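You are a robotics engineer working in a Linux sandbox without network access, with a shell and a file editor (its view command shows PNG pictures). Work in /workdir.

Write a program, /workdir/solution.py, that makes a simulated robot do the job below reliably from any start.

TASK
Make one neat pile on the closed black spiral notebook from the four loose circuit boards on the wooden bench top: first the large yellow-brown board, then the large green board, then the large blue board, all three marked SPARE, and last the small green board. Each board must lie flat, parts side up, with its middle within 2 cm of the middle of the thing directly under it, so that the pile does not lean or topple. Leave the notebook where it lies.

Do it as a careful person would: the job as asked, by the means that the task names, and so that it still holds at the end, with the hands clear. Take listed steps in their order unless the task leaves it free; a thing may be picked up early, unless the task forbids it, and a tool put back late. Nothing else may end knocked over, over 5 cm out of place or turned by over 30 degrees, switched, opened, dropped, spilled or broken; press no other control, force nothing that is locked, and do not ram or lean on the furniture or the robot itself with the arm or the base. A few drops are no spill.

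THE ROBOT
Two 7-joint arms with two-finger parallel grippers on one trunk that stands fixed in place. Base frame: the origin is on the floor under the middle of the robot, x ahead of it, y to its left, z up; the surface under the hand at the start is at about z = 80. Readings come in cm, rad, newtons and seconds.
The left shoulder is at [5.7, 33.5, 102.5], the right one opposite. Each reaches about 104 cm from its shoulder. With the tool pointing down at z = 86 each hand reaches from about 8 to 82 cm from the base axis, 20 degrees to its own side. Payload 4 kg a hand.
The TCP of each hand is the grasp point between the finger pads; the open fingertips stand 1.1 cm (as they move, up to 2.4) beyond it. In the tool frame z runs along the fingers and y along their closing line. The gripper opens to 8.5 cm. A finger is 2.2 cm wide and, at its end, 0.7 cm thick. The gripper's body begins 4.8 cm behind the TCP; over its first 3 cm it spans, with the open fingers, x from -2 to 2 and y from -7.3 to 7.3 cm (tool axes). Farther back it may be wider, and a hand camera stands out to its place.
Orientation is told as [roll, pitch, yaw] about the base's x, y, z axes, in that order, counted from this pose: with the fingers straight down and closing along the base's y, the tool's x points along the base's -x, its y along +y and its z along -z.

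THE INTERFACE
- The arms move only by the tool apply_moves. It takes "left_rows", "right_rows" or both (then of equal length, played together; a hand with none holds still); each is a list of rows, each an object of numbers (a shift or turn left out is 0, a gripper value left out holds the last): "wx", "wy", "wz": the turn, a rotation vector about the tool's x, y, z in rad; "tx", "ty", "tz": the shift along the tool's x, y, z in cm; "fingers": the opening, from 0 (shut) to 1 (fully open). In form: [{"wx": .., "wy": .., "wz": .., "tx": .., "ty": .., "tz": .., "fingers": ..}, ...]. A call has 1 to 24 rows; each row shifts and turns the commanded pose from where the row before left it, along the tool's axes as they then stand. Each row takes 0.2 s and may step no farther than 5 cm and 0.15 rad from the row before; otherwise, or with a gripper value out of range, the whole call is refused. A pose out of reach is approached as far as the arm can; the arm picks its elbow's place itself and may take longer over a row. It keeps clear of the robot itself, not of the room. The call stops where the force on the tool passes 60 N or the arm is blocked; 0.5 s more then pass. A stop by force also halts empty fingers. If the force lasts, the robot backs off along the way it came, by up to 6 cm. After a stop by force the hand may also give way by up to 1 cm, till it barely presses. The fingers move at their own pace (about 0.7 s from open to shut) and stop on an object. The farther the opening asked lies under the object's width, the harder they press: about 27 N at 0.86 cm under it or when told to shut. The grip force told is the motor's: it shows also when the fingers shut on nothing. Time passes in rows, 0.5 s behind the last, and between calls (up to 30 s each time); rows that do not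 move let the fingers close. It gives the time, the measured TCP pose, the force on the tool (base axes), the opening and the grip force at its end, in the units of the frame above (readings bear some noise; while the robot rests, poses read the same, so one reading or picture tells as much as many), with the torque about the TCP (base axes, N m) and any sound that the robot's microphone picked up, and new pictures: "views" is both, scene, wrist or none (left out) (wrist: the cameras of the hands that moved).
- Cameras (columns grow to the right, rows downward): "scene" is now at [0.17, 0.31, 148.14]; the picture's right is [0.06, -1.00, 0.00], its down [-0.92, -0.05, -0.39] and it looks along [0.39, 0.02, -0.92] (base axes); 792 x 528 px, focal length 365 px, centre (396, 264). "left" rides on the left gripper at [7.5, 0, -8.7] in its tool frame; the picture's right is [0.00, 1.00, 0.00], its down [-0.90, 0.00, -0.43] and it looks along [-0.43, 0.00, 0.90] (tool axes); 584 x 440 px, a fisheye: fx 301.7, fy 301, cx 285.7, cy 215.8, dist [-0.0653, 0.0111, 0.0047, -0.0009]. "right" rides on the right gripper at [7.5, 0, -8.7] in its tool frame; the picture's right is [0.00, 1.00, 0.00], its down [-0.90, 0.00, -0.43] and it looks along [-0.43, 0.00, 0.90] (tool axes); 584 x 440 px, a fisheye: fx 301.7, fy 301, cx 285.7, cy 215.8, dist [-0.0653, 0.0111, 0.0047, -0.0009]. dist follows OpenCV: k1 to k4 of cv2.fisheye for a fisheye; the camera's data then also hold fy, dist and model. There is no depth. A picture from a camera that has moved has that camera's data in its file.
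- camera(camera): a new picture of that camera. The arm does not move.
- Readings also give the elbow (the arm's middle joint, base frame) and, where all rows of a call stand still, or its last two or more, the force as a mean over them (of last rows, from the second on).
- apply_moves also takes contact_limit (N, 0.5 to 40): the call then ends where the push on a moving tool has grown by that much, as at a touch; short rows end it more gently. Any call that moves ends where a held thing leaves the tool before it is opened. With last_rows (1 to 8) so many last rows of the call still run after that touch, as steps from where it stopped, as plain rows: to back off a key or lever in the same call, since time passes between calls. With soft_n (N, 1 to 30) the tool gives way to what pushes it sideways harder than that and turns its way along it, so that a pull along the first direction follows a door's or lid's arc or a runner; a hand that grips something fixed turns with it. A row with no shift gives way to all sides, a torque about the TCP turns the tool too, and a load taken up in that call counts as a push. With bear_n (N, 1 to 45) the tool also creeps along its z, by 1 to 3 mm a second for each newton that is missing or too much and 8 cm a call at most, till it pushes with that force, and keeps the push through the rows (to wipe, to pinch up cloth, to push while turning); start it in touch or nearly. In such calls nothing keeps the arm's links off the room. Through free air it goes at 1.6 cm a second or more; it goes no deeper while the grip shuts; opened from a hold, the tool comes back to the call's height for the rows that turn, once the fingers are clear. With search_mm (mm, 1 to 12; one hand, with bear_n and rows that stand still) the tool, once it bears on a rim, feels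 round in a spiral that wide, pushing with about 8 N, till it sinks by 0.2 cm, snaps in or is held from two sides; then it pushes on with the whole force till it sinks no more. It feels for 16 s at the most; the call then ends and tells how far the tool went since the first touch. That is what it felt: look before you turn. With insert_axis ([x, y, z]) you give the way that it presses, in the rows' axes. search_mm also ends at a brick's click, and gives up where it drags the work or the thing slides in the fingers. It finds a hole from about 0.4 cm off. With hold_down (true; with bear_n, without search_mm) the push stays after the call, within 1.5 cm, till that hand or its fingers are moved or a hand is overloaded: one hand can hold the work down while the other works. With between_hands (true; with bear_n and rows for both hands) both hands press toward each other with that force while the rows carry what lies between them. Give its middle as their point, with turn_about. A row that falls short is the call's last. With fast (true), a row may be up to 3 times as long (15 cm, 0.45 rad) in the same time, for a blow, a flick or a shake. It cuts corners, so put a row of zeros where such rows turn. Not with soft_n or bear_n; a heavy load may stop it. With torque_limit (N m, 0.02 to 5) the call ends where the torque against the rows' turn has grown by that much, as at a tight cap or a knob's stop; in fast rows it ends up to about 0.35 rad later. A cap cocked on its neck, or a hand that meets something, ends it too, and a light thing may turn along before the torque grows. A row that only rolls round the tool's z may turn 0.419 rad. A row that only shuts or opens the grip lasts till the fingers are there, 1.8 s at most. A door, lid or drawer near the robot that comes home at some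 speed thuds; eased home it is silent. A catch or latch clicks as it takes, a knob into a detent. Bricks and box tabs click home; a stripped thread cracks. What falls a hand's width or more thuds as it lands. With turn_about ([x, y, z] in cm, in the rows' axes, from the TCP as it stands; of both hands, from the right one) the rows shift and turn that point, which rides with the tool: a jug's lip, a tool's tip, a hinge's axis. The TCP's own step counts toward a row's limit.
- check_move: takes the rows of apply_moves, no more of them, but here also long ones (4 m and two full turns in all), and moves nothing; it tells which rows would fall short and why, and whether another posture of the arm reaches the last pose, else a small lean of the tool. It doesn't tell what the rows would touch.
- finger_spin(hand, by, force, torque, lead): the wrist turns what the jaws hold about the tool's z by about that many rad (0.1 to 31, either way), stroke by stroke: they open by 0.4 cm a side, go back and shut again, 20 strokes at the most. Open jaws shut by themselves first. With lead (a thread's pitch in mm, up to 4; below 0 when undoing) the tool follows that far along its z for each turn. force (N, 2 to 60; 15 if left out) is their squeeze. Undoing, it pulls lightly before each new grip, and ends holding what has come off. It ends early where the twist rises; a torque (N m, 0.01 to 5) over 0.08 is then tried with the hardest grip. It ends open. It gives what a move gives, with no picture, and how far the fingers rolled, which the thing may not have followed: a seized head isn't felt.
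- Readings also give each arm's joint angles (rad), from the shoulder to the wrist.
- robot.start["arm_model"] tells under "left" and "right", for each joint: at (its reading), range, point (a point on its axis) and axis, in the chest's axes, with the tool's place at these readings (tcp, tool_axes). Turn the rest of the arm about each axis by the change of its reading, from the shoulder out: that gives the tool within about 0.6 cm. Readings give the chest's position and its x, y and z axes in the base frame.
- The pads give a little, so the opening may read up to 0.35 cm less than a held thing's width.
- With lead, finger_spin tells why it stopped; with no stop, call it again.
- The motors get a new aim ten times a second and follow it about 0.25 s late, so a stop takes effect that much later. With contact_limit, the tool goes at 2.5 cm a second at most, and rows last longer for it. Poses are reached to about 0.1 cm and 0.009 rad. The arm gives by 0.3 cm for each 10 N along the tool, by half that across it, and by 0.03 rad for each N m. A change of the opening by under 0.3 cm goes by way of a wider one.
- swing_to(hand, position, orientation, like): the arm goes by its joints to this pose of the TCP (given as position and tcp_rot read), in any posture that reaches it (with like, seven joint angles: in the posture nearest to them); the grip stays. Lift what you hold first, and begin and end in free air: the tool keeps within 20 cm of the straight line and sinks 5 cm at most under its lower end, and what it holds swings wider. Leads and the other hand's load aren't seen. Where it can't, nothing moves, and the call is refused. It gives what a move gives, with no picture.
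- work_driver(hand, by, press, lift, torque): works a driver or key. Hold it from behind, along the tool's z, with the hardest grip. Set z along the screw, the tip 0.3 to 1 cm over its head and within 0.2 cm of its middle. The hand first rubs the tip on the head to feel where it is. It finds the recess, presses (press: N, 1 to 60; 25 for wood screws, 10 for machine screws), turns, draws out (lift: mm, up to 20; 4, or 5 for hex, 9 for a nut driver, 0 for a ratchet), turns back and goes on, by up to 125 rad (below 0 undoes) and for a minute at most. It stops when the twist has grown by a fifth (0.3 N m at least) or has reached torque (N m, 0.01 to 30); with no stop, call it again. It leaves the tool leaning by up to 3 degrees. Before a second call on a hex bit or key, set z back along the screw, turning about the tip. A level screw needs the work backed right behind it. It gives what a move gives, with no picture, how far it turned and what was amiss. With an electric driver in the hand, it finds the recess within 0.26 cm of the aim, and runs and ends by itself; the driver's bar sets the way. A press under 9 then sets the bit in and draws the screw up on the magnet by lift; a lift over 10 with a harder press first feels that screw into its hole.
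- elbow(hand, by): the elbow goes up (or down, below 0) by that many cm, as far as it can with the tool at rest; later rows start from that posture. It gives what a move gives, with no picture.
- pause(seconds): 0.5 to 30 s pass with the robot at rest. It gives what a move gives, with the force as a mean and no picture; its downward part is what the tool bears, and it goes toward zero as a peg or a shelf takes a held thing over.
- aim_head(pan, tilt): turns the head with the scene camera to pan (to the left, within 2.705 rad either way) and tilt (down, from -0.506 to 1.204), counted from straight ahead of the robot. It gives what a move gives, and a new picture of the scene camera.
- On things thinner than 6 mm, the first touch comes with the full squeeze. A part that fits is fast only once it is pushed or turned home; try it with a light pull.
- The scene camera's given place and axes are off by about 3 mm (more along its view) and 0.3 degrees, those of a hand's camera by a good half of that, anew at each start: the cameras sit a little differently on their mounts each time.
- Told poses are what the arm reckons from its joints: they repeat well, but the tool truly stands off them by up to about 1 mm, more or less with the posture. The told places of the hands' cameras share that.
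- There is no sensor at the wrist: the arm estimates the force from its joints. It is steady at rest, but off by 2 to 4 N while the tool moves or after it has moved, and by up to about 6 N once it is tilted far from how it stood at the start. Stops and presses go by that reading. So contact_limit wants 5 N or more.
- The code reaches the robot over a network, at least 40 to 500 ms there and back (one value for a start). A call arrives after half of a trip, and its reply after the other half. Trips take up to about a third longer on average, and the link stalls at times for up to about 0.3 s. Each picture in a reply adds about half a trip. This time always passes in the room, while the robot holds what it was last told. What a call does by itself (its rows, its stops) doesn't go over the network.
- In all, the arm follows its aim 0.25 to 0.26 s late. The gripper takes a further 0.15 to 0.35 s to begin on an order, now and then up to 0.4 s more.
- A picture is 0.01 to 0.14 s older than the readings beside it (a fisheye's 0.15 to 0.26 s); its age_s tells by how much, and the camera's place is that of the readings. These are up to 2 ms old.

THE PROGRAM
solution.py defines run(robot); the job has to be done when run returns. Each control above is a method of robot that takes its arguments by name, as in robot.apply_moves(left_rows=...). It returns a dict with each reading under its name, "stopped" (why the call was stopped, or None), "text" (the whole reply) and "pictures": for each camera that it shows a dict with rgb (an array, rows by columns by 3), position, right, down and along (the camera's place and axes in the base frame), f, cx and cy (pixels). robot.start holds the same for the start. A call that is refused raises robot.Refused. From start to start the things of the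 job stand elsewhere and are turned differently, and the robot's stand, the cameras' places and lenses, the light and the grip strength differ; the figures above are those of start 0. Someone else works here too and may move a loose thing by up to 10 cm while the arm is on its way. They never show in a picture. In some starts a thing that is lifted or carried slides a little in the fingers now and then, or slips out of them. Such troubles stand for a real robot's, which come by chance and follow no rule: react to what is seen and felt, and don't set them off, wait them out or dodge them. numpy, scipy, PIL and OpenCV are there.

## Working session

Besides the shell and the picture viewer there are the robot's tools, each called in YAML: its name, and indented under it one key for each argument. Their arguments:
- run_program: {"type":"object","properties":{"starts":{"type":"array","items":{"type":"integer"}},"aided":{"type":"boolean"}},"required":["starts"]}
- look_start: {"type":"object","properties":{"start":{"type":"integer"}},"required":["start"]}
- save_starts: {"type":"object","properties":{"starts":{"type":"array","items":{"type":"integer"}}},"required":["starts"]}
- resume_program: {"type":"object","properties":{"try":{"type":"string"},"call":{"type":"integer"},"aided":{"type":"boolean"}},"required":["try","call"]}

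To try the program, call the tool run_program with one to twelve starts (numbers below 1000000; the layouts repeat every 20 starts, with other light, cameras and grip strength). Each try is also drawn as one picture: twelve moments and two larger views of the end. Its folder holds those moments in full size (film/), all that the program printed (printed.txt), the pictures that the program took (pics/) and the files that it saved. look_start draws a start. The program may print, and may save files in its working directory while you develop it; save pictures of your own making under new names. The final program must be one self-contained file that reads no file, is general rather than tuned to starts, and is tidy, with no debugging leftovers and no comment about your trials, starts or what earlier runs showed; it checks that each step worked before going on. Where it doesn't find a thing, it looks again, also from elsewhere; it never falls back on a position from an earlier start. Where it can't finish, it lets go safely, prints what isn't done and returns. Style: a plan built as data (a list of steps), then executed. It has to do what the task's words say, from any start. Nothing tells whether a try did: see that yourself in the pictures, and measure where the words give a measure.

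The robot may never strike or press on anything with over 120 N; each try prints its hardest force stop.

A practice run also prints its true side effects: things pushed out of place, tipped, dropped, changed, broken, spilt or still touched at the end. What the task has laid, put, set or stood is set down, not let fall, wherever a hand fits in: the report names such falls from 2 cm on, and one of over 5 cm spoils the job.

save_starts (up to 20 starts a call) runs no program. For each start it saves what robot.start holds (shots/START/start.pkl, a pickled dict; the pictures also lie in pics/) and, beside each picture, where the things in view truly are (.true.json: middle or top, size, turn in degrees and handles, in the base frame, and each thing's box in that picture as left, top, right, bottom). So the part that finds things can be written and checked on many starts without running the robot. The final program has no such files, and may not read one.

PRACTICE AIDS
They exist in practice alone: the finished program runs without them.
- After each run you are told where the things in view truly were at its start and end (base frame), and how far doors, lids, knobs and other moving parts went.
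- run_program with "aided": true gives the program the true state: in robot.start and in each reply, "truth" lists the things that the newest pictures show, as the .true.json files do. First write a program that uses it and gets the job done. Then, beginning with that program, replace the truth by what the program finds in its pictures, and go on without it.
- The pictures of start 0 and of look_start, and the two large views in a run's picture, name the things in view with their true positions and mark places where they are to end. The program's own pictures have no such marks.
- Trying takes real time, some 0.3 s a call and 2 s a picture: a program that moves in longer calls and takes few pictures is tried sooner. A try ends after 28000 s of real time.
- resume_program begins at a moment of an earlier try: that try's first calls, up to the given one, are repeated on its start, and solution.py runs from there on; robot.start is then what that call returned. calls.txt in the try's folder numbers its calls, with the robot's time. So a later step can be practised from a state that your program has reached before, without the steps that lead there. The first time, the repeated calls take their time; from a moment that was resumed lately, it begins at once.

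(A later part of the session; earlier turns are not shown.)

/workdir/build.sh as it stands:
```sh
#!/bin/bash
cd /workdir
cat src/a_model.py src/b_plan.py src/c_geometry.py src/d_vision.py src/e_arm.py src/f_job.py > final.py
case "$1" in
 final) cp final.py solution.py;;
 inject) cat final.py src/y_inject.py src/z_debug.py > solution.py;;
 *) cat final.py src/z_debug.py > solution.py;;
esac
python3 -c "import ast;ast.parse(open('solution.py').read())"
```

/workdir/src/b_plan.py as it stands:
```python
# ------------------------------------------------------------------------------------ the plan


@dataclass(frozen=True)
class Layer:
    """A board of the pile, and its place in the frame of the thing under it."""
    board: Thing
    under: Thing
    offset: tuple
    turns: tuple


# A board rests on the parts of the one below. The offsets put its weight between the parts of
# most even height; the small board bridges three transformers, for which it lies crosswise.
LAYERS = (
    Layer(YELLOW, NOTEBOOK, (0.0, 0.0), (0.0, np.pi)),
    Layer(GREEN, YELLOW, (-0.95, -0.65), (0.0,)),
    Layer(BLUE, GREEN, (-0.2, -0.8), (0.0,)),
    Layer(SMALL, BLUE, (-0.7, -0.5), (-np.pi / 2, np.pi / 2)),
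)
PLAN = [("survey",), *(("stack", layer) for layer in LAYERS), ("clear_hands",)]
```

run_program:
  starts: [52,29,56,54,47,28]
  aided: true

```text
start 52: the program ran to its end; ended at 204 s after 125 calls; force stops 0; side effects: none; picture: runs/016_start52/film.png
truly, at the start (base frame, cm): spare circuit board middle [46.5, -15.9, 80.9], turned 90.0 degrees; notebook middle [41.1, 4.4, 80.6], turned 92.0 degrees; spare circuit board middle [45.3, 31.6, 80.9], turned 90.0 degrees; spare circuit board middle [51.2, 49.5, 80.9], turned 90.0 degrees; scrap circuit board middle [47.4, -32.7, 80.8], turned 90.0 degrees; wall mount rail middle [66.8, 29.0, 82.8], turned 92.0 degrees; aa battery middle [48.5, 73.0, 80.7], turned 100.0 degrees; long screwdriver middle [67.8, -0.4, 83.2], turned 91.0 degrees; clear fuse middle [55.0, 75.5, 80.3], turned 115.0 degrees; spares drawer middle [46.7, -2.7, 66.3], slid to 0.0 (shut 0.0, open 28.0); tool drawer middle [46.7, 59.7, 66.3], slid to -0.0 (shut 0.0, open 28.0); mains lead plug middle [38.4, 75.1, 84.2], turned 90.0 degrees; aa battery middle [66.0, 76.5, 80.7], turned 165.0 degrees; plastic bag middle [83.9, 64.9, 80.4]
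truly, at the end (base frame, cm): spare circuit board middle [41.1, 4.5, 82.2], turned 93.0 degrees; notebook middle [41.1, 4.4, 80.6], turned 92.0 degrees; spare circuit board middle [40.1, 3.9, 83.9], turned 92.0 degrees; spare circuit board middle [39.9, 3.1, 85.6], turned 92.0 degrees; scrap circuit board middle [38.9, 2.5, 87.2], turned 0.0 degrees; wall mount rail middle [66.8, 29.0, 82.8], turned 92.0 degrees; screw dish middle [63.5, -49.6, 81.0], turned 90.0 degrees; long screwdriver middle [67.8, -0.4, 83.2], turned 91.0 degrees; repair slip middle [79.0, -48.5, 80.1], its own corners [[81.1, -54.6, 80.0], [85.4, -48.4, 80.0], [76.8, -42.4, 80.0], [72.6, -48.6, 80.0]], 100% lying open
truly, parts that move: spares drawer slides from 0 (shut) to 280 (open) mm: 0 at the start, 0 to 0 on the way, 0 at the end; tool drawer slides from 0 (shut) to 280 (open) mm: -0 at the start, -0 to -0 on the way, -0 at the end; test socket switch turns from -12 (shut) to 12 (open) degrees: -12 at the start, -12 to -12 on the way, -12 at the end
The four boards are piled on the notebook.
END 0.10 t0 z82.2 | 1.17 t2 z83.9 | 0.82 t1 z85.6 | 1.17 t1 z87.2

start 29: the program ran to its end; ended at 203 s after 125 calls; force stops 0; side effects: none; picture: runs/016_start29/film.png
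truly, at the start (base frame, cm): spare circuit board middle [47.6, -26.0, 80.9], turned 90.0 degrees; notebook middle [49.8, -7.7, 80.6], turned -177.0 degrees; spare circuit board middle [50.3, 14.5, 80.9], turned 90.0 degrees; spare circuit board middle [52.4, 46.4, 80.9], turned 90.0 degrees; scrap circuit board middle [42.0, -47.0, 80.8], turned 90.0 degrees; long screwdriver middle [67.8, -10.4, 83.2], turned 91.0 degrees; wall mount rail middle [66.8, 19.0, 82.8], turned 92.0 degrees; spares drawer middle [46.7, -12.7, 66.3], slid to 0.0 (shut 0.0, open 28.0); aa battery middle [48.5, 63.0, 80.7], turned 100.0 degrees; tool drawer middle [46.6, 49.7, 66.3], slid to -0.0 (shut 0.0, open 28.0); mains lead plug middle [38.4, 65.1, 84.2], turned 90.0 degrees; clear fuse middle [55.0, 65.5, 80.3], turned 115.0 degrees
truly, at the end (base frame, cm): spare circuit board middle [49.5, -7.7, 82.2], turned 3.0 degrees; notebook middle [49.8, -7.7, 80.6], turned -177.0 degrees; spare circuit board middle [48.9, -6.8, 83.9], turned 3.0 degrees; spare circuit board middle [48.2, -6.7, 85.6], turned 3.0 degrees; scrap circuit board middle [47.6, -6.1, 87.2], turned 93.0 degrees; wall mount rail middle [66.8, 19.0, 82.8], turned 92.0 degrees; long screwdriver middle [67.8, -10.4, 83.2], turned 91.0 degrees; aa battery middle [48.5, 63.0, 80.7], turned 100.0 degrees; mains lead plug middle [38.4, 65.1, 84.2], turned 90.0 degrees; screw dish middle [63.5, -59.6, 81.0], turned 90.0 degrees; clear fuse middle [55.0, 65.5, 80.3], turned 115.0 degrees; tool drawer middle [46.6, 49.7, 66.3], slid to -0.0 (shut 0.0, open 28.0); aa battery middle [66.0, 66.5, 80.7], turned 165.0 degrees
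truly, parts that move: spares drawer slides from 0 (shut) to 280 (open) mm: 0 at the start, 0 to 0 on the way, 0 at the end; tool drawer slides from 0 (shut) to 280 (open) mm: -0 at the start, -0 to -0 on the way, -0 at the end; test socket switch turns from -12 (shut) to 12 (open) degrees: -12 at the start, -12 to -12 on the way, -12 at the end
The four boards are piled on the notebook.
END 0.30 t0 z82.2 | 1.08 t2 z83.9 | 0.71 t1 z85.6 | 0.85 t1 z87.2

start 56: the program ran to its end; ended at 259 s after 160 calls; force stops 0; side effects: none; picture: runs/016_start56/film.png
truly, at the start (base frame, cm): spare circuit board middle [34.9, -14.1, 80.9], turned 90.0 degrees; notebook middle [40.7, 7.7, 80.6], turned -118.0 degrees; spare circuit board middle [40.4, 31.0, 80.9], turned 90.0 degrees; spare circuit board middle [33.9, 47.5, 80.9], turned 90.0 degrees; scrap circuit board middle [50.0, -26.2, 80.8], turned 90.0 degrees; wall mount rail middle [61.8, 29.0, 82.8], turned 92.0 degrees; long screwdriver middle [62.8, -0.4, 83.2], turned 91.0 degrees; spares drawer middle [41.7, -2.7, 66.3], slid to 0.0 (shut 0.0, open 28.0); aa battery middle [43.5, 73.0, 80.7], turned 100.0 degrees; mains lead plug middle [33.4, 75.1, 84.2], turned 90.0 degrees; clear fuse middle [50.0, 75.5, 80.3], turned 115.0 degrees; tool drawer middle [41.7, 59.7, 66.3], slid to -0.0 (shut 0.0, open 28.0); aa battery middle [61.0, 76.5, 80.7], turned 165.0 degrees
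truly, at the end (base frame, cm): spare circuit board middle [40.6, 7.5, 82.2], turned 62.0 degrees; notebook middle [40.7, 7.7, 80.6], turned -118.0 degrees; spare circuit board middle [39.5, 7.3, 83.9], turned 61.0 degrees; spare circuit board middle [39.0, 6.7, 85.6], turned 61.0 degrees; scrap circuit board middle [38.2, 6.7, 87.2], turned 151.0 degrees; wall mount rail middle [61.8, 29.0, 82.8], turned 92.0 degrees; screw dish middle [58.5, -49.6, 81.0], turned 90.0 degrees; long screwdriver middle [62.8, -0.4, 83.2], turned 91.0 degrees; repair slip middle [74.0, -48.5, 80.1], its own corners [[76.1, -54.6, 80.0], [80.4, -48.4, 80.0], [71.8, -42.4, 80.0], [67.6, -48.6, 80.0]], 100% lying open
truly, parts that move: spares drawer slides from 0 (shut) to 280 (open) mm: 0 at the start, 0 to 0 on the way, 0 at the end; tool drawer slides from 0 (shut) to 280 (open) mm: -0 at the start, -0 to -0 on the way, -0 at the end; test socket switch turns from -12 (shut) to 12 (open) degrees: -12 at the start, -12 to -12 on the way, -12 at the end
Setback: the large blue board has left the jaws
Setback: the large blue board has left the jaws
The four boards are piled on the notebook.
END 0.22 t0 z82.2 | 1.12 t2 z83.9 | 0.78 t1 z85.6 | 0.80 t1 z87.2

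start 54: the program ran to its end; ended at 210 s after 122 calls; force stops 0; side effects: none; picture: runs/016_start54/film.png
truly, at the start (base frame, cm): spare circuit board middle [51.4, -12.4, 80.9], turned 90.0 degrees; notebook middle [51.0, 5.0, 80.6], turned 90.0 degrees; spare circuit board middle [50.8, 21.8, 80.9], turned 90.0 degrees; spare circuit board middle [52.4, 43.3, 80.9], turned 90.0 degrees; scrap circuit board middle [51.3, -29.8, 80.8], turned 90.0 degrees; long screwdriver middle [72.8, -0.4, 83.2], turned 91.0 degrees; wall mount rail middle [71.8, 29.0, 82.8], turned 92.0 degrees; spares drawer middle [51.7, -2.7, 66.3], slid to 0.0 (shut 0.0, open 28.0)
truly, at the end (base frame, cm): spare circuit board middle [51.1, 5.1, 82.2], turned 90.0 degrees; notebook middle [51.0, 5.0, 80.6], turned 90.0 degrees; spare circuit board middle [50.2, 4.4, 83.9], turned 90.0 degrees; spare circuit board middle [49.9, 3.6, 85.6], turned 90.0 degrees; scrap circuit board middle [49.2, 3.0, 87.2], turned -179.0 degrees; wall mount rail middle [71.8, 29.0, 82.8], turned 92.0 degrees; screw dish middle [68.5, -49.6, 81.0], turned 90.0 degrees; long screwdriver middle [72.8, -0.4, 83.2], turned 91.0 degrees
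truly, parts that move: spares drawer slides from 0 (shut) to 280 (open) mm: 0 at the start, 0 to 0 on the way, 0 at the end; tool drawer slides from 0 (shut) to 280 (open) mm: -0 at the start, -0 to -0 on the way, -0 at the end; test socket switch turns from -12 (shut) to 12 (open) degrees: -12 at the start, -12 to -12 on the way, -12 at the end
The four boards are piled on the notebook.
END 0.14 t0 z82.2 | 1.14 t2 z83.9 | 0.85 t1 z85.6 | 0.92 t1 z87.2

start 47: the program ran to its end; ended at 220 s after 159 calls; force stops 0; side effects: none; picture: runs/016_start47/film.png
truly, at the start (base frame, cm): spare circuit board middle [54.8, -26.1, 80.9], turned 90.0 degrees; notebook middle [49.4, 0.9, 80.6], turned 176.0 degrees; spare circuit board middle [43.5, 19.9, 80.9], turned 90.0 degrees; spare circuit board middle [55.4, 38.9, 80.9], turned 90.0 degrees; scrap circuit board middle [51.5, -38.1, 80.8], turned 90.0 degrees; long screwdriver middle [72.8, -0.4, 83.2], turned 91.0 degrees; wall mount rail middle [71.8, 29.0, 82.8], turned 92.0 degrees; spares drawer middle [51.7, -2.7, 66.3], slid to 0.0 (shut 0.0, open 28.0); screw dish middle [68.5, -49.6, 81.0], turned 90.0 degrees; mount bolt middle [89.5, -32.5, 82.4], turned 70.0 degrees
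truly, at the end (base frame, cm): spare circuit board middle [49.1, 0.9, 82.2], turned 176.0 degrees; notebook middle [49.4, 0.9, 80.6], turned 176.0 degrees; spare circuit board middle [49.7, -0.1, 83.9], turned 177.0 degrees; spare circuit board middle [50.5, -0.4, 85.6], turned 176.0 degrees; scrap circuit board middle [50.9, -1.1, 87.2], turned 86.0 degrees; wall mount rail middle [71.8, 29.0, 82.8], turned 92.0 degrees; screw dish middle [68.5, -49.6, 81.0], turned 90.0 degrees; long screwdriver middle [72.8, -0.4, 83.2], turned 91.0 degrees
truly, parts that move: spares drawer slides from 0 (shut) to 280 (open) mm: 0 at the start, 0 to 0 on the way, 0 at the end; tool drawer slides from 0 (shut) to 280 (open) mm: -0 at the start, -0 to -0 on the way, -0 at the end
Setback: stopped in row 5 (right hand): the held thing left the tool; the commanded pose is now the measured o
The four boards are piled on the notebook.
END 0.30 t0 z82.2 | 1.17 t2 z83.9 | 0.85 t1 z85.6 | 0.81 t1 z87.2

start 28: the program ran to its end; ended at 205 s after 117 calls; force stops 0; side effects: none; picture: runs/016_start28/film.png
truly, at the start (base frame, cm): spare circuit board middle [54.7, -31.7, 80.9], turned 90.0 degrees; notebook middle [48.9, -5.5, 80.6], turned 139.0 degrees; spare circuit board middle [55.0, 14.7, 80.9], turned 90.0 degrees; spare circuit board middle [58.1, 48.7, 80.9], turned 90.0 degrees; scrap circuit board middle [58.1, -52.4, 80.8], turned 90.0 degrees; wall mount rail middle [71.8, 19.0, 82.8], turned 92.0 degrees; long screwdriver middle [72.8, -10.4, 83.2], turned 91.0 degrees; spares drawer middle [51.7, -12.7, 66.3], slid to 0.0 (shut 0.0, open 28.0)
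truly, at the end (base frame, cm): spare circuit board middle [48.5, -5.4, 82.2], turned 139.0 degrees; notebook middle [48.9, -5.5, 80.6], turned 139.0 degrees; spare circuit board middle [48.4, -6.6, 83.9], turned 139.0 degrees; spare circuit board middle [48.8, -7.4, 85.6], turned 139.0 degrees; scrap circuit board middle [48.7, -8.3, 87.2], turned 48.0 degrees; mains lead plug middle [43.4, 65.1, 84.2], turned 90.0 degrees; wall mount rail middle [71.8, 19.0, 82.8], turned 92.0 degrees; aa battery middle [53.5, 63.0, 80.7], turned 100.0 degrees; long screwdriver middle [72.8, -10.4, 83.2], turned 91.0 degrees; screw dish middle [68.5, -59.6, 81.0], turned 90.0 degrees; tool drawer middle [51.7, 49.7, 66.3], slid to -0.0 (shut 0.0, open 28.0); test socket switch middle [42.9, 73.1, 83.7], turned to -12.0 degrees (shut -12.0, open 12.0)
truly, parts that move: spares drawer slides from 0 (shut) to 280 (open) mm: 0 at the start, 0 to 0 on the way, 0 at the end; tool drawer slides from 0 (shut) to 280 (open) mm: -0 at the start, -0 to -0 on the way, -0 at the end; test socket switch turns from -12 (shut) to 12 (open) degrees: -12 at the start, -12 to -12 on the way, -12 at the end
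The four boards are piled on the notebook.
END 0.41 t0 z82.2 | 1.20 t2 z83.9 | 0.89 t1 z85.6 | 0.91 t1 z87.2
```

```bash
cd /workdir && grep -n -B7 -A3 "Setback" runs/016_start56/dev.txt | cut -c1-170; echo; grep -n "blue" runs/016_start56/dev.txt | tail -14 | cut -c1-170; echo; cat runs/016_start56/calls.txt | sed -n 62,125p | paste - - - 
```

```text
32-  v20 c61 t97 spot/inspect   green  seen 1.00 o 0.95 p 0.84 @ 39.1   7.3 82.94  -29 t2.3 err -0.39  0.01 -0.10 yaw -0.1 tilt 2.3/2
33-  v20 c61 t97 check_base/stack yello  seen 1.00 o 0.53 p 0.29 @ 40.3   7.4 81.28  -28 t3.7 err -0.18 -0.09 -0.02 yaw  0.1 tilt 3.7/0
34-  rim large yello shift 0.00 err -0.30 -0.04 -0.03 yaw -0.5 tilt 0.4/0
35-  v21 c63 t99 spot/inspect   green  seen 1.00 o 0.98 p 0.88 @ 39.1   7.3 82.94  -29 t2.3 err -0.35  0.01 -0.10 yaw -0.1 tilt 2.3/2
36-  v22 c65 t102 spot/inspect   blue   seen 0.98 o 0.99 p 0.86 @ 33.6  47.4 79.91   -0 t0.6 err -0.28 -0.11 -0.12 yaw -0.0 tilt 0.6/0
37-  v23 c67 t104 reach_for/pick_up blue   seen 0.67 o 0.97 p 0.86 @ 33.6  47.4 79.97   -0 t0.4 err -0.33 -0.13 -0.06 yaw -0.1 tilt 0.4/0
38-  v24 c72 t111 pick_up/transfer blue   seen 0.52 o 1.00 p 0.87 @ 33.6  47.4 79.98   -0 t0.2 err -0.32 -0.11 -0.04 yaw -0.1 tilt 0.2/0
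39:Setback: the large blue board has left the jaws
40-  rest left True [-0.82, 0.518, -1.244, 1.415, 0.49, 1.546, 2.749] None
41-  v28 c83 t132 spot/inspect   green  seen 1.00 o 0.99 p 0.89 @ 39.1   7.3 82.95  -29 t2.4 err -0.38  0.02 -0.09 yaw -0.1 tilt 2.4/2
42-  v29 c85 t136 spot/inspect   blue   seen 0.92 o 0.99 p 0.88 @ 33.6  47.2 79.93   -0 t0.3 err -0.30 -0.11 -0.10 yaw -0.5 tilt 0.3/0
43-  v30 c87 t138 reach_for/pick_up blue   seen 0.67 o 0.97 p 0.88 @ 33.6  47.2 79.96   -1 t0.3 err -0.33 -0.08 -0.07 yaw -0.6 tilt 0.3/0
44-  v31 c92 t144 pick_up/transfer blue   seen 0.52 o 1.00 p 0.85 @ 33.6  47.2 79.92   -1 t0.3 err -0.30 -0.10 -0.10 yaw -0.6 tilt 0.3/0
45-  v32 c95 t148 in_hand/_inh   blue   seen 0.55 o 1.00 p 0.91 @ 33.6  47.1 82.46   -1 t3.6 err -0.34 -0.08  0.03 yaw -0.6 tilt 3.6/4
46-  hold large blue  handle at 0.02 0.12 -0.50 tilt 3.7 yaw 179.9 w 1.89
47:Setback: the large blue board has left the jaws
48-  rest left True [-0.817, 0.52, -1.243, 1.412, 0.49, 1.552, 2.749] None
49-  v36 c105 t171 spot/inspect   green  seen 1.00 o 1.00 p 0.83 @ 39.1   7.3 82.94  -29 t2.3 err -0.38 -0.01 -0.10 yaw -0.1 tilt 2.3/2
50-  v37 c107 t174 spot/inspect   blue   seen 1.00 o 0.95 p 0.82 @ 38.6  30.8 79.90   -1 t0.1 err -0.29 -0.12 -0.12 yaw -0.1 tilt 0.1/0

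50:  v37 c107 t174 spot/inspect   blue   seen 1.00 o 0.95 p 0.82 @ 38.6  30.8 79.90   -1 t0.1 err -0.29 -0.12 -0.12 yaw -0.1 tilt 0.1/0
51:  v38 c109 t175 reach_for/pick_up blue   seen 0.67 o 1.00 p 0.88 @ 38.6  30.8 79.94   -1 t0.2 err -0.30 -0.09 -0.08 yaw -0.2 tilt 0.2/0
52:  v39 c114 t182 pick_up/transfer blue   seen 0.52 o 1.00 p 0.77 @ 38.6  30.8 79.94   -1 t0.7 err -0.28 -0.10 -0.09 yaw -0.1 tilt 0.7/0
53:  v40 c117 t185 in_hand/_inh   blue   seen 0.55 o 1.00 p 0.82 @ 38.6  30.7 82.90   -1 t0.4 err -0.33 -0.16 -0.02 yaw -0.1 tilt 0.4/0
54:  hold large blue  handle at 0.03 0.11 -0.20 tilt 0.5 yaw -179.7 w 1.89
55:  v41 c119 t187 in_hand/_inh   blue   seen 0.55 o 1.00 p 0.82 @ 38.6  23.9 82.91   -1 t0.4 err -0.30 -0.06 -0.02 yaw -0.0 tilt 0.4/1
56:  hold large blue  handle at 0.03 0.07 -0.17 tilt 0.7 yaw -179.6 w 1.89
57:  v42 c121 t190 in_hand/_inh   blue   seen 0.55 o 0.96 p 0.88 @ 38.7   6.6 86.04  -29 t3.3 err -0.39  0.04  0.01 yaw -0.2 tilt 3.3/3
58:  hold large blue  handle at 0.00 0.16 -0.38 tilt 2.7 yaw 179.9 w 1.89
59:  v43 c124 t194 in_hand/_inh   blue   seen 0.55 o 1.00 p 0.82 @ 38.6   6.7 84.78  -30 t1.1 err -0.36  0.00  0.05 yaw -0.6 tilt 1.1/1
60:  hold large blue  handle at 0.03 0.17 -0.37 tilt 1.9 yaw 179.8 w 1.89
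61:  v44 c129 t200 spot/inspect   blue   seen 1.00 o 0.95 p 0.88 @ 38.7   6.7 84.62  -29 t1.1 err -0.33 -0.02 -0.10 yaw  0.2 tilt 1.1/1
65:  v45 c133 t215 spot/inspect   blue   seen 1.00 o 0.97 p 0.91 @ 39.1   6.7 84.95  -29 t0.8 err  0.13  0.00  0.22 yaw  0.5 tilt 0.8/1
79:  v53 c157 t247 check_base/stack blue   seen 1.00 o 0.95 p 0.71 @ 39.1   6.7 84.94  -29 t0.7 err  0.14 -0.00  0.21 yaw  0.4 tilt 0.7/1

62 98.9 s apply_moves	63 99.0 s camera	64 102.2 s apply_moves
65 102.3 s camera	66 104.0 s apply_moves	67 104.1 s camera
68 105.3 s apply_moves	69 106.7 s apply_moves	70 109.9 s apply_moves
71 110.9 s apply_moves	72 111.0 s camera	73 112.3 s apply_moves
74 113.9 s apply_moves	75 115.1 s apply_moves	76 116.5 s apply_moves
77 118.7 s apply_moves	78 125.9 s swing_to	79 126.1 s camera
80 126.7 s camera	81 127.1 s camera	82 132.4 s apply_moves
83 132.5 s camera	84 135.6 s apply_moves	85 135.7 s camera
86 137.5 s apply_moves	87 137.6 s camera	88 138.8 s apply_moves
89 140.3 s apply_moves	90 143.3 s apply_moves	91 144.3 s apply_moves
92 144.4 s camera	93 145.9 s apply_moves	94 147.5 s apply_moves
95 147.6 s camera	96 150.3 s apply_moves	97 151.8 s apply_moves
98 153.2 s apply_moves	99 155.2 s apply_moves	100 164.6 s swing_to
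101 164.7 s camera	102 165.4 s camera	103 165.8 s camera
104 171.0 s apply_moves	105 171.1 s camera	106 173.5 s apply_moves
107 173.6 s camera	108 175.4 s apply_moves	109 175.5 s camera
110 176.6 s apply_moves	111 178.0 s apply_moves	112 181.0 s apply_moves
113 182.1 s apply_moves	114 182.2 s camera	115 183.4 s apply_moves
116 185.1 s apply_moves	117 185.2 s camera	118 186.9 s apply_moves
119 187.0 s camera	120 190.3 s apply_moves	121 190.4 s camera
122 191.5 s apply_moves	123 194.4 s apply_moves	124 194.5 s camera
125 196.0 s apply_moves		
```

```bash
cd /workdir && grep -h "Setback" runs/01[0-6]_*/dev.txt | sed -E 's/row [0-9]+ \((left|right) hand\)/row N/' | cut -c1-80 | sort | uniq -c | sort -rn; grep -l "has left the jaws" runs/0*/dev.txt
```

```text
     28 Setback: injected drop
     15 Setback: there is no clear view of the small green board
     13 Setback: stopped in row N: the held thing left the tool; the commanded pose is n
      4 Setback: the large green board has left the jaws
      4 Setback: stopped in row N: the force on the tool passed its limit at 60 N (the r
      3 Setback: the small green board is not between the fingers
      3 Setback: the right hand fell short of its aim
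      3 Setback: the large yellow-brown board has left the jaws
      3 Setback: the large blue board has left the jaws
      2 Setback: the small green board has left the jaws
      1 Setback: the fingers met something above the large blue board
runs/009_start3/dev.txt
runs/011_start17/dev.txt
runs/011_start18/dev.txt
runs/012_start1/dev.txt
runs/013_start1/dev.txt
runs/013_start24/dev.txt
runs/013_start3/dev.txt
runs/014_start41/dev.txt
runs/014_start43/dev.txt
runs/016_start56/dev.txt
```

```bash
cd /workdir && for r in 015_start56 016_start56; do echo == $r; grep -E "hold|Setback" runs/$r/dev.txt | cut -c1-110; done; for r in runs/016_start{52,29,54,47,28}; do echo == $r; grep -E "hold large (blue|yell)" $r/dev.txt | awk '{printf "%s:%s/%s ", $3,$8,$10} END{print ""}'; done; python3 show.py 016_start56 24 31 32 42
```

```text
== 015_start56
  hold large yello handle at -0.06 0.15 -0.12 tilt 0.1 yaw -0.0 w 1.20
  hold large yello handle at -0.00 0.12 -0.16 tilt 0.0 yaw -0.0 w 1.20
  hold large yello handle at -0.15 0.15 -0.16 tilt 3.1 yaw -0.1 w 1.20
  hold large yello handle at -0.11 0.15 -0.16 tilt 3.1 yaw 0.2 w 1.20
  hold large green handle at -0.06 0.18 -0.24 tilt 0.3 yaw 179.9 w 0.92
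  hold large green handle at -0.05 0.15 -0.25 tilt 0.5 yaw -179.9 w 0.92
  hold large green handle at -0.04 0.17 -0.25 tilt 0.1 yaw 179.7 w 0.92
  hold large green handle at -0.04 0.20 -0.24 tilt 1.7 yaw 179.8 w 0.92
  hold large blue  handle at -0.00 0.15 -0.10 tilt 0.4 yaw 179.6 w 1.89
  hold large blue  handle at -0.01 0.14 -0.11 tilt 0.3 yaw 179.7 w 1.89
  hold large blue  handle at 0.00 0.16 -0.10 tilt 0.1 yaw 179.5 w 1.89
  hold large blue  handle at -0.01 0.14 -0.08 tilt 1.1 yaw 179.5 w 1.89
  hold small green handle at 0.17 -0.01 -0.18 tilt 0.5 yaw -179.3 w 1.92
Setback: stopped in row 10 (right hand): the held thing left the tool; the commanded pose is now the measured 
  hold small green handle at -0.01 0.01 -0.11 tilt 0.8 yaw -179.5 w 1.89
  hold small green handle at -0.00 -0.00 -0.12 tilt 0.6 yaw -179.7 w 1.89
  hold small green handle at 0.01 0.12 -0.10 tilt 1.1 yaw -179.2 w 1.89
  hold small green handle at -0.04 0.09 -0.04 tilt 1.6 yaw -179.8 w 1.89
== 016_start56
  hold large yello handle at -0.01 0.12 -0.10 tilt 0.2 yaw -0.0 w 1.20
  hold large yello handle at -0.03 0.11 -0.10 tilt 0.2 yaw 0.0 w 1.20
  hold large yello handle at -0.06 0.16 -0.09 tilt 0.1 yaw 0.1 w 1.20
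  hold large yello handle at -0.07 0.15 -0.09 tilt 0.2 yaw 0.1 w 1.20
  hold large green handle at -0.01 0.15 -0.25 tilt 0.5 yaw 179.5 w 0.92
  hold large green handle at 0.01 0.13 -0.25 tilt 0.6 yaw 179.6 w 0.92
  hold large green handle at -0.02 0.19 -0.20 tilt 0.3 yaw 179.6 w 0.92
  hold large green handle at -0.04 0.18 -0.19 tilt 2.2 yaw 179.2 w 0.92
Setback: the large blue board has left the jaws
  hold large blue  handle at 0.02 0.12 -0.50 tilt 3.7 yaw 179.9 w 1.89
Setback: the large blue board has left the jaws
  hold large blue  handle at 0.03 0.11 -0.20 tilt 0.5 yaw -179.7 w 1.89
  hold large blue  handle at 0.03 0.07 -0.17 tilt 0.7 yaw -179.6 w 1.89
  hold large blue  handle at 0.00 0.16 -0.38 tilt 2.7 yaw 179.9 w 1.89
  hold large blue  handle at 0.03 0.17 -0.37 tilt 1.9 yaw 179.8 w 1.89
  hold small green handle at 0.08 -0.03 -0.16 tilt 0.3 yaw -179.7 w 1.92
  hold small green handle at 0.10 0.02 -0.13 tilt 0.6 yaw -179.8 w 1.92
  hold small green handle at 0.10 0.09 -0.16 tilt 0.5 yaw -179.6 w 1.92
  hold small green handle at 0.08 0.07 -0.14 tilt 2.5 yaw -180.0 w 1.89
== runs/016_start52
yello:-0.44/0.9 yello:-0.40/0.4 yello:-0.40/0.6 yello:-0.43/0.6 blue:0.04/0.3 blue:0.08/0.3 blue:0.10/0.6 blue:0.08/0.5 
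== runs/016_start29
yello:-0.31/0.2 yello:-0.28/0.1 yello:-0.21/0.2 yello:-0.19/0.4 blue:-0.26/0.3 blue:-0.22/0.5 blue:-0.24/0.1 blue:-0.20/0.2 
== runs/016_start54
yello:-0.22/0.1 yello:-0.30/0.1 yello:-0.25/0.2 yello:-0.27/0.8 blue:-0.90/0.4 blue:-0.86/0.7 blue:-0.80/0.5 blue:-0.85/0.6 
== runs/016_start47
yello:-0.11/0.4 yello:-0.16/0.2 yello:-0.15/0.1 yello:-0.13/0.2 yello:-0.16/0.3 blue:-0.15/0.1 blue:-0.56/4.2 blue:-0.54/4.1 blue:-0.60/3.6 
== runs/016_start28
yello:0.08/0.2 yello:0.12/0.2 yello:0.14/0.2 yello:0.14/0.2 blue:-0.36/0.3 blue:-0.29/0.3 blue:-0.28/0.7 blue:-0.26/0.5 
```

View /workdir/pics/b.png

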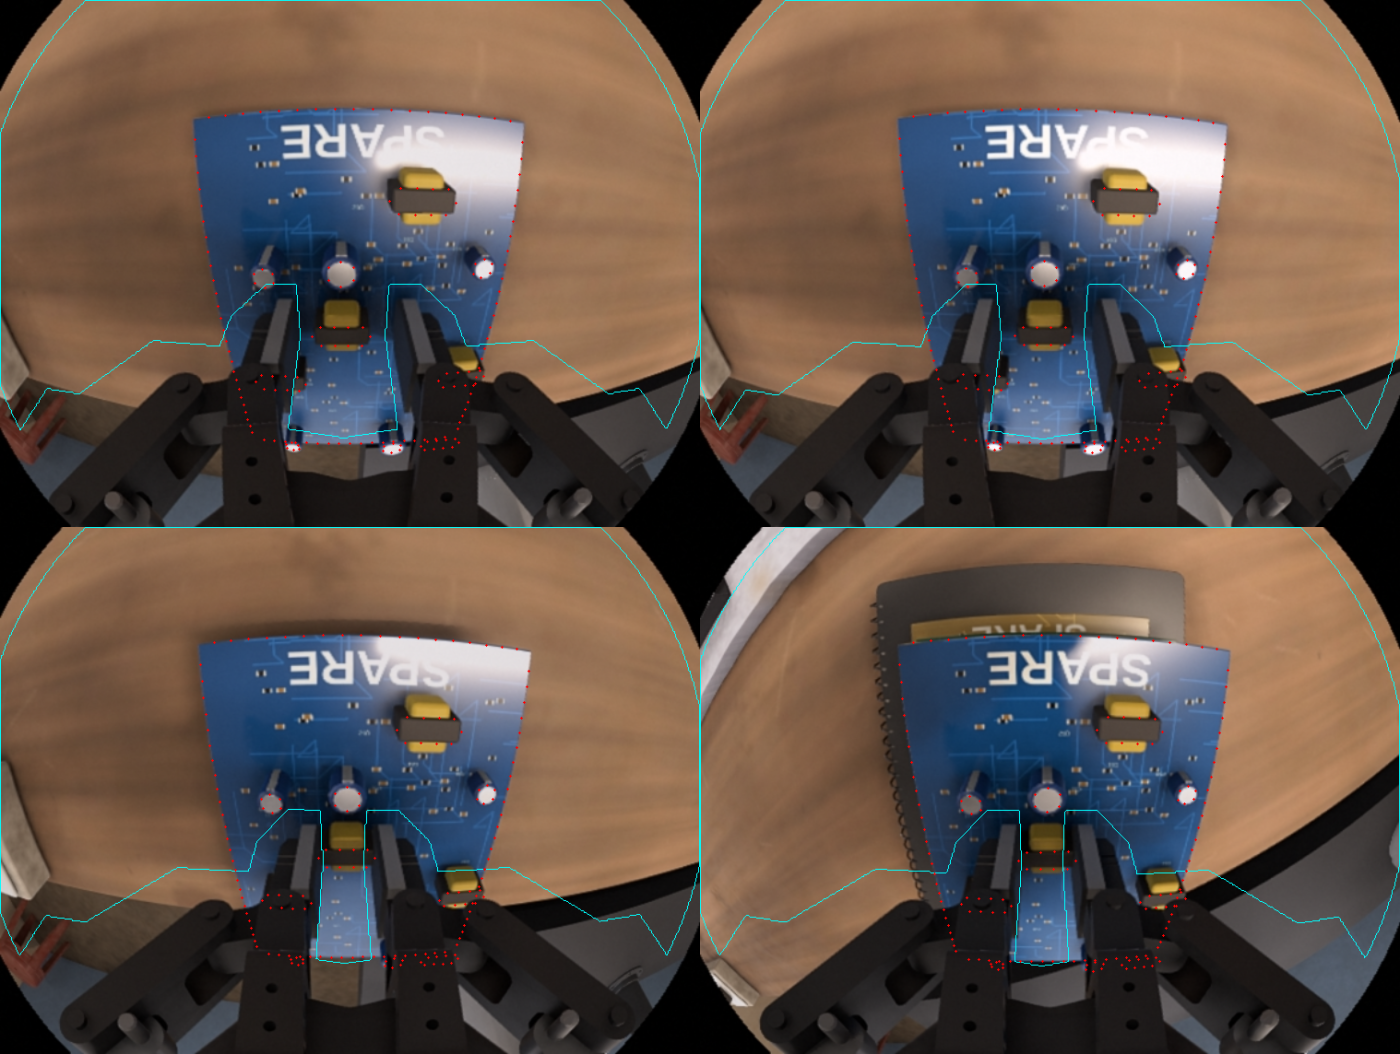

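run_program:
  starts: [56,47,76,96]
  aided: true

```text
start 56: the program ran to its end; ended at 300 s after 189 calls; force stops 0; side effects: none; picture: runs/017_start56/film.png
truly, at the start (base frame, cm): spare circuit board middle [34.9, -14.1, 80.9], turned 90.0 degrees; notebook middle [40.7, 7.7, 80.6], turned -118.0 degrees; spare circuit board middle [40.4, 31.0, 80.9], turned 90.0 degrees; spare circuit board middle [33.9, 47.5, 80.9], turned 90.0 degrees; scrap circuit board middle [50.0, -26.2, 80.8], turned 90.0 degrees; wall mount rail middle [61.8, 29.0, 82.8], turned 92.0 degrees; long screwdriver middle [62.8, -0.4, 83.2], turned 91.0 degrees; spares drawer middle [41.7, -2.7, 66.3], slid to 0.0 (shut 0.0, open 28.0); aa battery middle [43.5, 73.0, 80.7], turned 100.0 degrees; mains lead plug middle [33.4, 75.1, 84.2], turned 90.0 degrees; clear fuse middle [50.0, 75.5, 80.3], turned 115.0 degrees; tool drawer middle [41.7, 59.7, 66.3], slid to -0.0 (shut 0.0, open 28.0); aa battery middle [61.0, 76.5, 80.7], turned 165.0 degrees
truly, at the end (base frame, cm): spare circuit board middle [40.6, 7.5, 82.2], turned 62.0 degrees; notebook middle [40.7, 7.7, 80.6], turned -118.0 degrees; spare circuit board middle [39.6, 7.3, 83.9], turned 62.0 degrees; spare circuit board middle [39.1, 6.8, 85.6], turned 62.0 degrees; scrap circuit board middle [38.3, 6.8, 87.2], turned 152.0 degrees; wall mount rail middle [61.8, 29.0, 82.8], turned 92.0 degrees; screw dish middle [58.5, -49.6, 81.0], turned 90.0 degrees; long screwdriver middle [62.8, -0.4, 83.2], turned 91.0 degrees; repair slip middle [74.0, -48.5, 80.1], its own corners [[76.1, -54.6, 80.0], [80.4, -48.4, 80.0], [71.8, -42.4, 80.0], [67.6, -48.6, 80.0]], 100% lying open
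truly, parts that move: spares drawer slides from 0 (shut) to 280 (open) mm: 0 at the start, 0 to 0 on the way, 0 at the end; tool drawer slides from 0 (shut) to 280 (open) mm: -0 at the start, -0 to -0 on the way, -0 at the end; test socket switch turns from -12 (shut) to 12 (open) degrees: -12 at the start, -12 to -12 on the way, -12 at the end
Setback: the large green board has left the jaws
Setback: the large green board has left the jaws
Setback: stopped in row 9 (left hand): the held thing left the tool; the commanded pose is now the measured on
The four boards are piled on the notebook.
END 0.22 t0 z82.2 | 1.02 t2 z83.9 | 0.71 t1 z85.6 | 0.80 t1 z87.2

start 47: the program ran to its end; ended at 193 s after 145 calls; force stops 0; side effects: none; picture: runs/017_start47/film.png
truly, at the start (base frame, cm): spare circuit board middle [54.8, -26.1, 80.9], turned 90.0 degrees; notebook middle [49.4, 0.9, 80.6], turned 176.0 degrees; spare circuit board middle [43.5, 19.9, 80.9], turned 90.0 degrees; spare circuit board middle [55.4, 38.9, 80.9], turned 90.0 degrees; scrap circuit board middle [51.5, -38.1, 80.8], turned 90.0 degrees; long screwdriver middle [72.8, -0.4, 83.2], turned 91.0 degrees; wall mount rail middle [71.8, 29.0, 82.8], turned 92.0 degrees; spares drawer middle [51.7, -2.7, 66.3], slid to 0.0 (shut 0.0, open 28.0); screw dish middle [68.5, -49.6, 81.0], turned 90.0 degrees; mount bolt middle [89.5, -32.5, 82.4], turned 70.0 degrees
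truly, at the end (base frame, cm): spare circuit board middle [49.2, 0.7, 82.2], turned 176.0 degrees; notebook middle [49.4, 0.9, 80.6], turned 176.0 degrees; spare circuit board middle [49.7, -0.3, 83.9], turned 177.0 degrees; spare circuit board middle [50.5, -0.5, 85.6], turned 177.0 degrees; scrap circuit board middle [51.0, -1.4, 87.2], turned 87.0 degrees; wall mount rail middle [71.8, 29.0, 82.8], turned 92.0 degrees; screw dish middle [68.5, -49.6, 81.0], turned 90.0 degrees; long screwdriver middle [72.8, -0.4, 83.2], turned 91.0 degrees
truly, parts that move: spares drawer slides from 0 (shut) to 280 (open) mm: 0 at the start, 0 to 0 on the way, 0 at the end; tool drawer slides from 0 (shut) to 280 (open) mm: -0 at the start, -0 to -0 on the way, -0 at the end; test socket switch turns from -12 (shut) to 12 (open) degrees: -12 at the start, -12 to -12 on the way, -12 at the end
Setback: the large blue board has left the jaws
The four boards are piled on the notebook.
END 0.28 t0 z82.2 | 1.12 t2 z83.9 | 0.82 t1 z85.6 | 1.03 t1 z87.2

start 76: the program ran to its end; ended at 222 s after 115 calls; force stops 0; side effects: none; picture: runs/017_start76/film.png
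truly, at the start (base frame, cm): spare circuit board middle [34.9, -14.1, 80.9], turned 90.0 degrees; notebook middle [40.7, 7.7, 80.6], turned -118.0 degrees; spare circuit board middle [40.4, 31.0, 80.9], turned 90.0 degrees; spare circuit board middle [33.9, 47.5, 80.9], turned 90.0 degrees; scrap circuit board middle [50.0, -26.2, 80.8], turned 90.0 degrees; wall mount rail middle [61.8, 29.0, 82.8], turned 92.0 degrees; long screwdriver middle [62.8, -0.4, 83.2], turned 91.0 degrees; aa battery middle [43.5, 73.0, 80.7], turned 100.0 degrees; clear fuse middle [50.0, 75.5, 80.3], turned 115.0 degrees; mains lead plug middle [33.4, 75.1, 84.2], turned 90.0 degrees; aa battery middle [61.0, 76.5, 80.7], turned 165.0 degrees; spares drawer middle [41.7, -2.7, 66.3], slid to 0.0 (shut 0.0, open 28.0); mains lead connector middle [55.5, 82.0, 80.7], turned -110.0 degrees; tool drawer middle [41.7, 59.7, 66.3], slid to -0.0 (shut 0.0, open 28.0); plastic bag middle [78.9, 64.9, 80.4]
truly, at the end (base frame, cm): spare circuit board middle [40.8, 7.5, 82.2], turned 62.0 degrees; notebook middle [40.7, 7.7, 80.6], turned -118.0 degrees; spare circuit board middle [39.7, 7.4, 83.9], turned 62.0 degrees; spare circuit board middle [39.2, 6.7, 85.6], turned 62.0 degrees; scrap circuit board middle [38.2, 6.7, 87.2], turned 153.0 degrees; wall mount rail middle [61.8, 29.0, 82.8], turned 92.0 degrees; screw dish middle [58.5, -49.6, 81.0], turned 90.0 degrees; long screwdriver middle [62.8, -0.4, 83.2], turned 91.0 degrees; repair slip middle [74.0, -48.5, 80.1], its own corners [[76.1, -54.6, 80.0], [80.4, -48.4, 80.0], [71.8, -42.4, 80.0], [67.6, -48.6, 80.0]], 100% lying open
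truly, parts that move: spares drawer slides from 0 (shut) to 280 (open) mm: 0 at the start, 0 to 0 on the way, 0 at the end; tool drawer slides from 0 (shut) to 280 (open) mm: -0 at the start, -0 to -0 on the way, -0 at the end; test socket switch turns from -12 (shut) to 12 (open) degrees: -12 at the start, -12 to -12 on the way, -12 at the end
The four boards are piled on the notebook.
END 0.22 t0 z82.2 | 1.10 t2 z83.9 | 0.86 t1 z85.6 | 1.00 t1 z87.2

start 96: the program ran to its end; ended at 212 s after 123 calls; force stops 0; side effects: none; picture: runs/017_start96/film.png
truly, at the start (base frame, cm): spare circuit board middle [34.9, -14.1, 80.9], turned 90.0 degrees; notebook middle [40.7, 7.7, 80.6], turned -118.0 degrees; spare circuit board middle [40.4, 31.0, 80.9], turned 90.0 degrees; spare circuit board middle [33.9, 47.5, 80.9], turned 90.0 degrees; scrap circuit board middle [50.0, -26.2, 80.8], turned 90.0 degrees; long screwdriver middle [62.8, -0.4, 83.2], turned 91.0 degrees; wall mount rail middle [61.8, 29.0, 82.8], turned 92.0 degrees; mains lead plug middle [33.4, 75.1, 84.2], turned 90.0 degrees; aa battery middle [43.5, 73.0, 80.7], turned 100.0 degrees; clear fuse middle [50.0, 75.5, 80.3], turned 115.0 degrees; spares drawer middle [41.7, -2.7, 66.3], slid to 0.0 (shut 0.0, open 28.0); aa battery middle [61.0, 76.5, 80.7], turned 165.0 degrees
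truly, at the end (base frame, cm): spare circuit board middle [40.5, 7.5, 82.2], turned 62.0 degrees; notebook middle [40.7, 7.7, 80.6], turned -118.0 degrees; spare circuit board middle [39.4, 7.3, 83.9], turned 62.0 degrees; spare circuit board middle [38.9, 6.6, 85.6], turned 62.0 degrees; scrap circuit board middle [38.1, 6.6, 87.2], turned 153.0 degrees; wall mount rail middle [61.8, 29.0, 82.8], turned 92.0 degrees; screw dish middle [58.5, -49.6, 81.0], turned 90.0 degrees; long screwdriver middle [62.8, -0.4, 83.2], turned 91.0 degrees; repair slip middle [74.0, -48.5, 80.1], its own corners [[76.1, -54.6, 80.0], [80.4, -48.4, 80.0], [71.8, -42.4, 80.0], [67.6, -48.6, 80.0]], 100% lying open
truly, parts that move: spares drawer slides from 0 (shut) to 280 (open) mm: 0 at the start, 0 to 0 on the way, 0 at the end; tool drawer slides from 0 (shut) to 280 (open) mm: -0 at the start, -0 to -0 on the way, -0 at the end; test socket switch turns from -12 (shut) to 12 (open) degrees: -12 at the start, -12 to -12 on the way, -12 at the end
The four boards are piled on the notebook.
END 0.28 t0 z82.2 | 1.12 t2 z83.9 | 0.86 t1 z85.6 | 0.80 t1 z87.2
```

```bash
cd /workdir && for r in runs/017_*; do echo == $r; grep -E "hold large blue|Setback" $r/dev.txt | cut -c1-100; done; echo; echo "blue slides before the change:"; grep -E "hold large blue" runs/01[1-5]_*/dev.txt | awk '$11>2.5{print $1,$9,$11}' | sort -u -k1,1
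```

```text
== runs/017_start47
Setback: the large blue board has left the jaws
  hold large blue  handle at 0.02 -0.18 -0.22 tilt 0.2 yaw -0.2 w 1.88
  hold large blue  handle at -0.00 -0.17 -0.21 tilt 0.2 yaw -0.2 w 1.88
  hold large blue  handle at -0.13 -0.03 -0.18 tilt 0.6 yaw -0.2 w 1.88
  hold large blue  handle at -0.14 -0.01 -0.19 tilt 0.7 yaw -0.2 w 1.88
== runs/017_start56
Setback: the large green board has left the jaws
Setback: the large green board has left the jaws
  hold large blue  handle at -0.03 0.14 -0.18 tilt 0.4 yaw 180.0 w 1.89
Setback: stopped in row 9 (left hand): the held thing left the tool; the commanded pose is now the m
  hold large blue  handle at 0.01 0.12 -0.20 tilt 0.4 yaw -179.8 w 1.89
  hold large blue  handle at 0.02 0.11 -0.16 tilt 0.3 yaw -179.7 w 1.89
  hold large blue  handle at 0.00 0.16 -0.14 tilt 0.2 yaw -179.8 w 1.89
  hold large blue  handle at -0.01 0.18 -0.12 tilt 0.9 yaw -180.0 w 1.89
== runs/017_start76
  hold large blue  handle at -0.03 -0.02 -0.38 tilt 0.7 yaw -179.7 w 1.88
  hold large blue  handle at 0.02 -0.02 -0.39 tilt 0.5 yaw -179.7 w 1.88
  hold large blue  handle at -0.03 -0.02 -0.32 tilt 0.9 yaw -180.0 w 1.88
  hold large blue  handle at 0.01 -0.07 -0.28 tilt 0.3 yaw -180.0 w 1.88
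== runs/017_start96
  hold large blue  handle at -0.03 -0.07 -0.42 tilt 0.2 yaw 179.8 w 1.87
  hold large blue  handle at -0.03 -0.06 -0.45 tilt 0.3 yaw 180.0 w 1.87
  hold large blue  handle at -0.09 -0.11 -0.41 tilt 0.3 yaw 179.8 w 1.87
  hold large blue  handle at -0.08 -0.10 -0.35 tilt 0.7 yaw 179.5 w 1.87

blue slides before the change:
runs/011_start1/dev.txt: -0.73 5.3
runs/011_start2/dev.txt: -0.75 4.1
runs/012_start1/dev.txt: -0.75 5.1
runs/013_start3/dev.txt: -0.82 4.3
runs/014_start41/dev.txt: -0.70 3.0
runs/014_start43/dev.txt: -0.73 6.3
runs/015_start55/dev.txt: -0.48 2.6
```

```bash
cd /workdir && ./build.sh final && cmp final.py solution.py && wc -l solution.py && awk 'length>100' solution.py | wc -l && grep -n -i -E "truth|open\(|pickle|debug|trial|start [0-9]|earlier|aided|TODO" solution.py; grep -n "print(" solution.py; python3 -m pyflakes solution.py 2>&1 | head; md5sum solution.py
```

```text
879 solution.py
0
868:            print(f"Setback: {setback}")
875:        print(f"Not done: the {layer.board.name} is not set on the {layer.under.name}.")
877:        print("The four boards are piled on the notebook.")
879:        print("Not done: the hands could not be taken clear.")
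python3.13: No module named pyflakes
e06fe1656c6b6f322f707e774a90d527  solution.py
```

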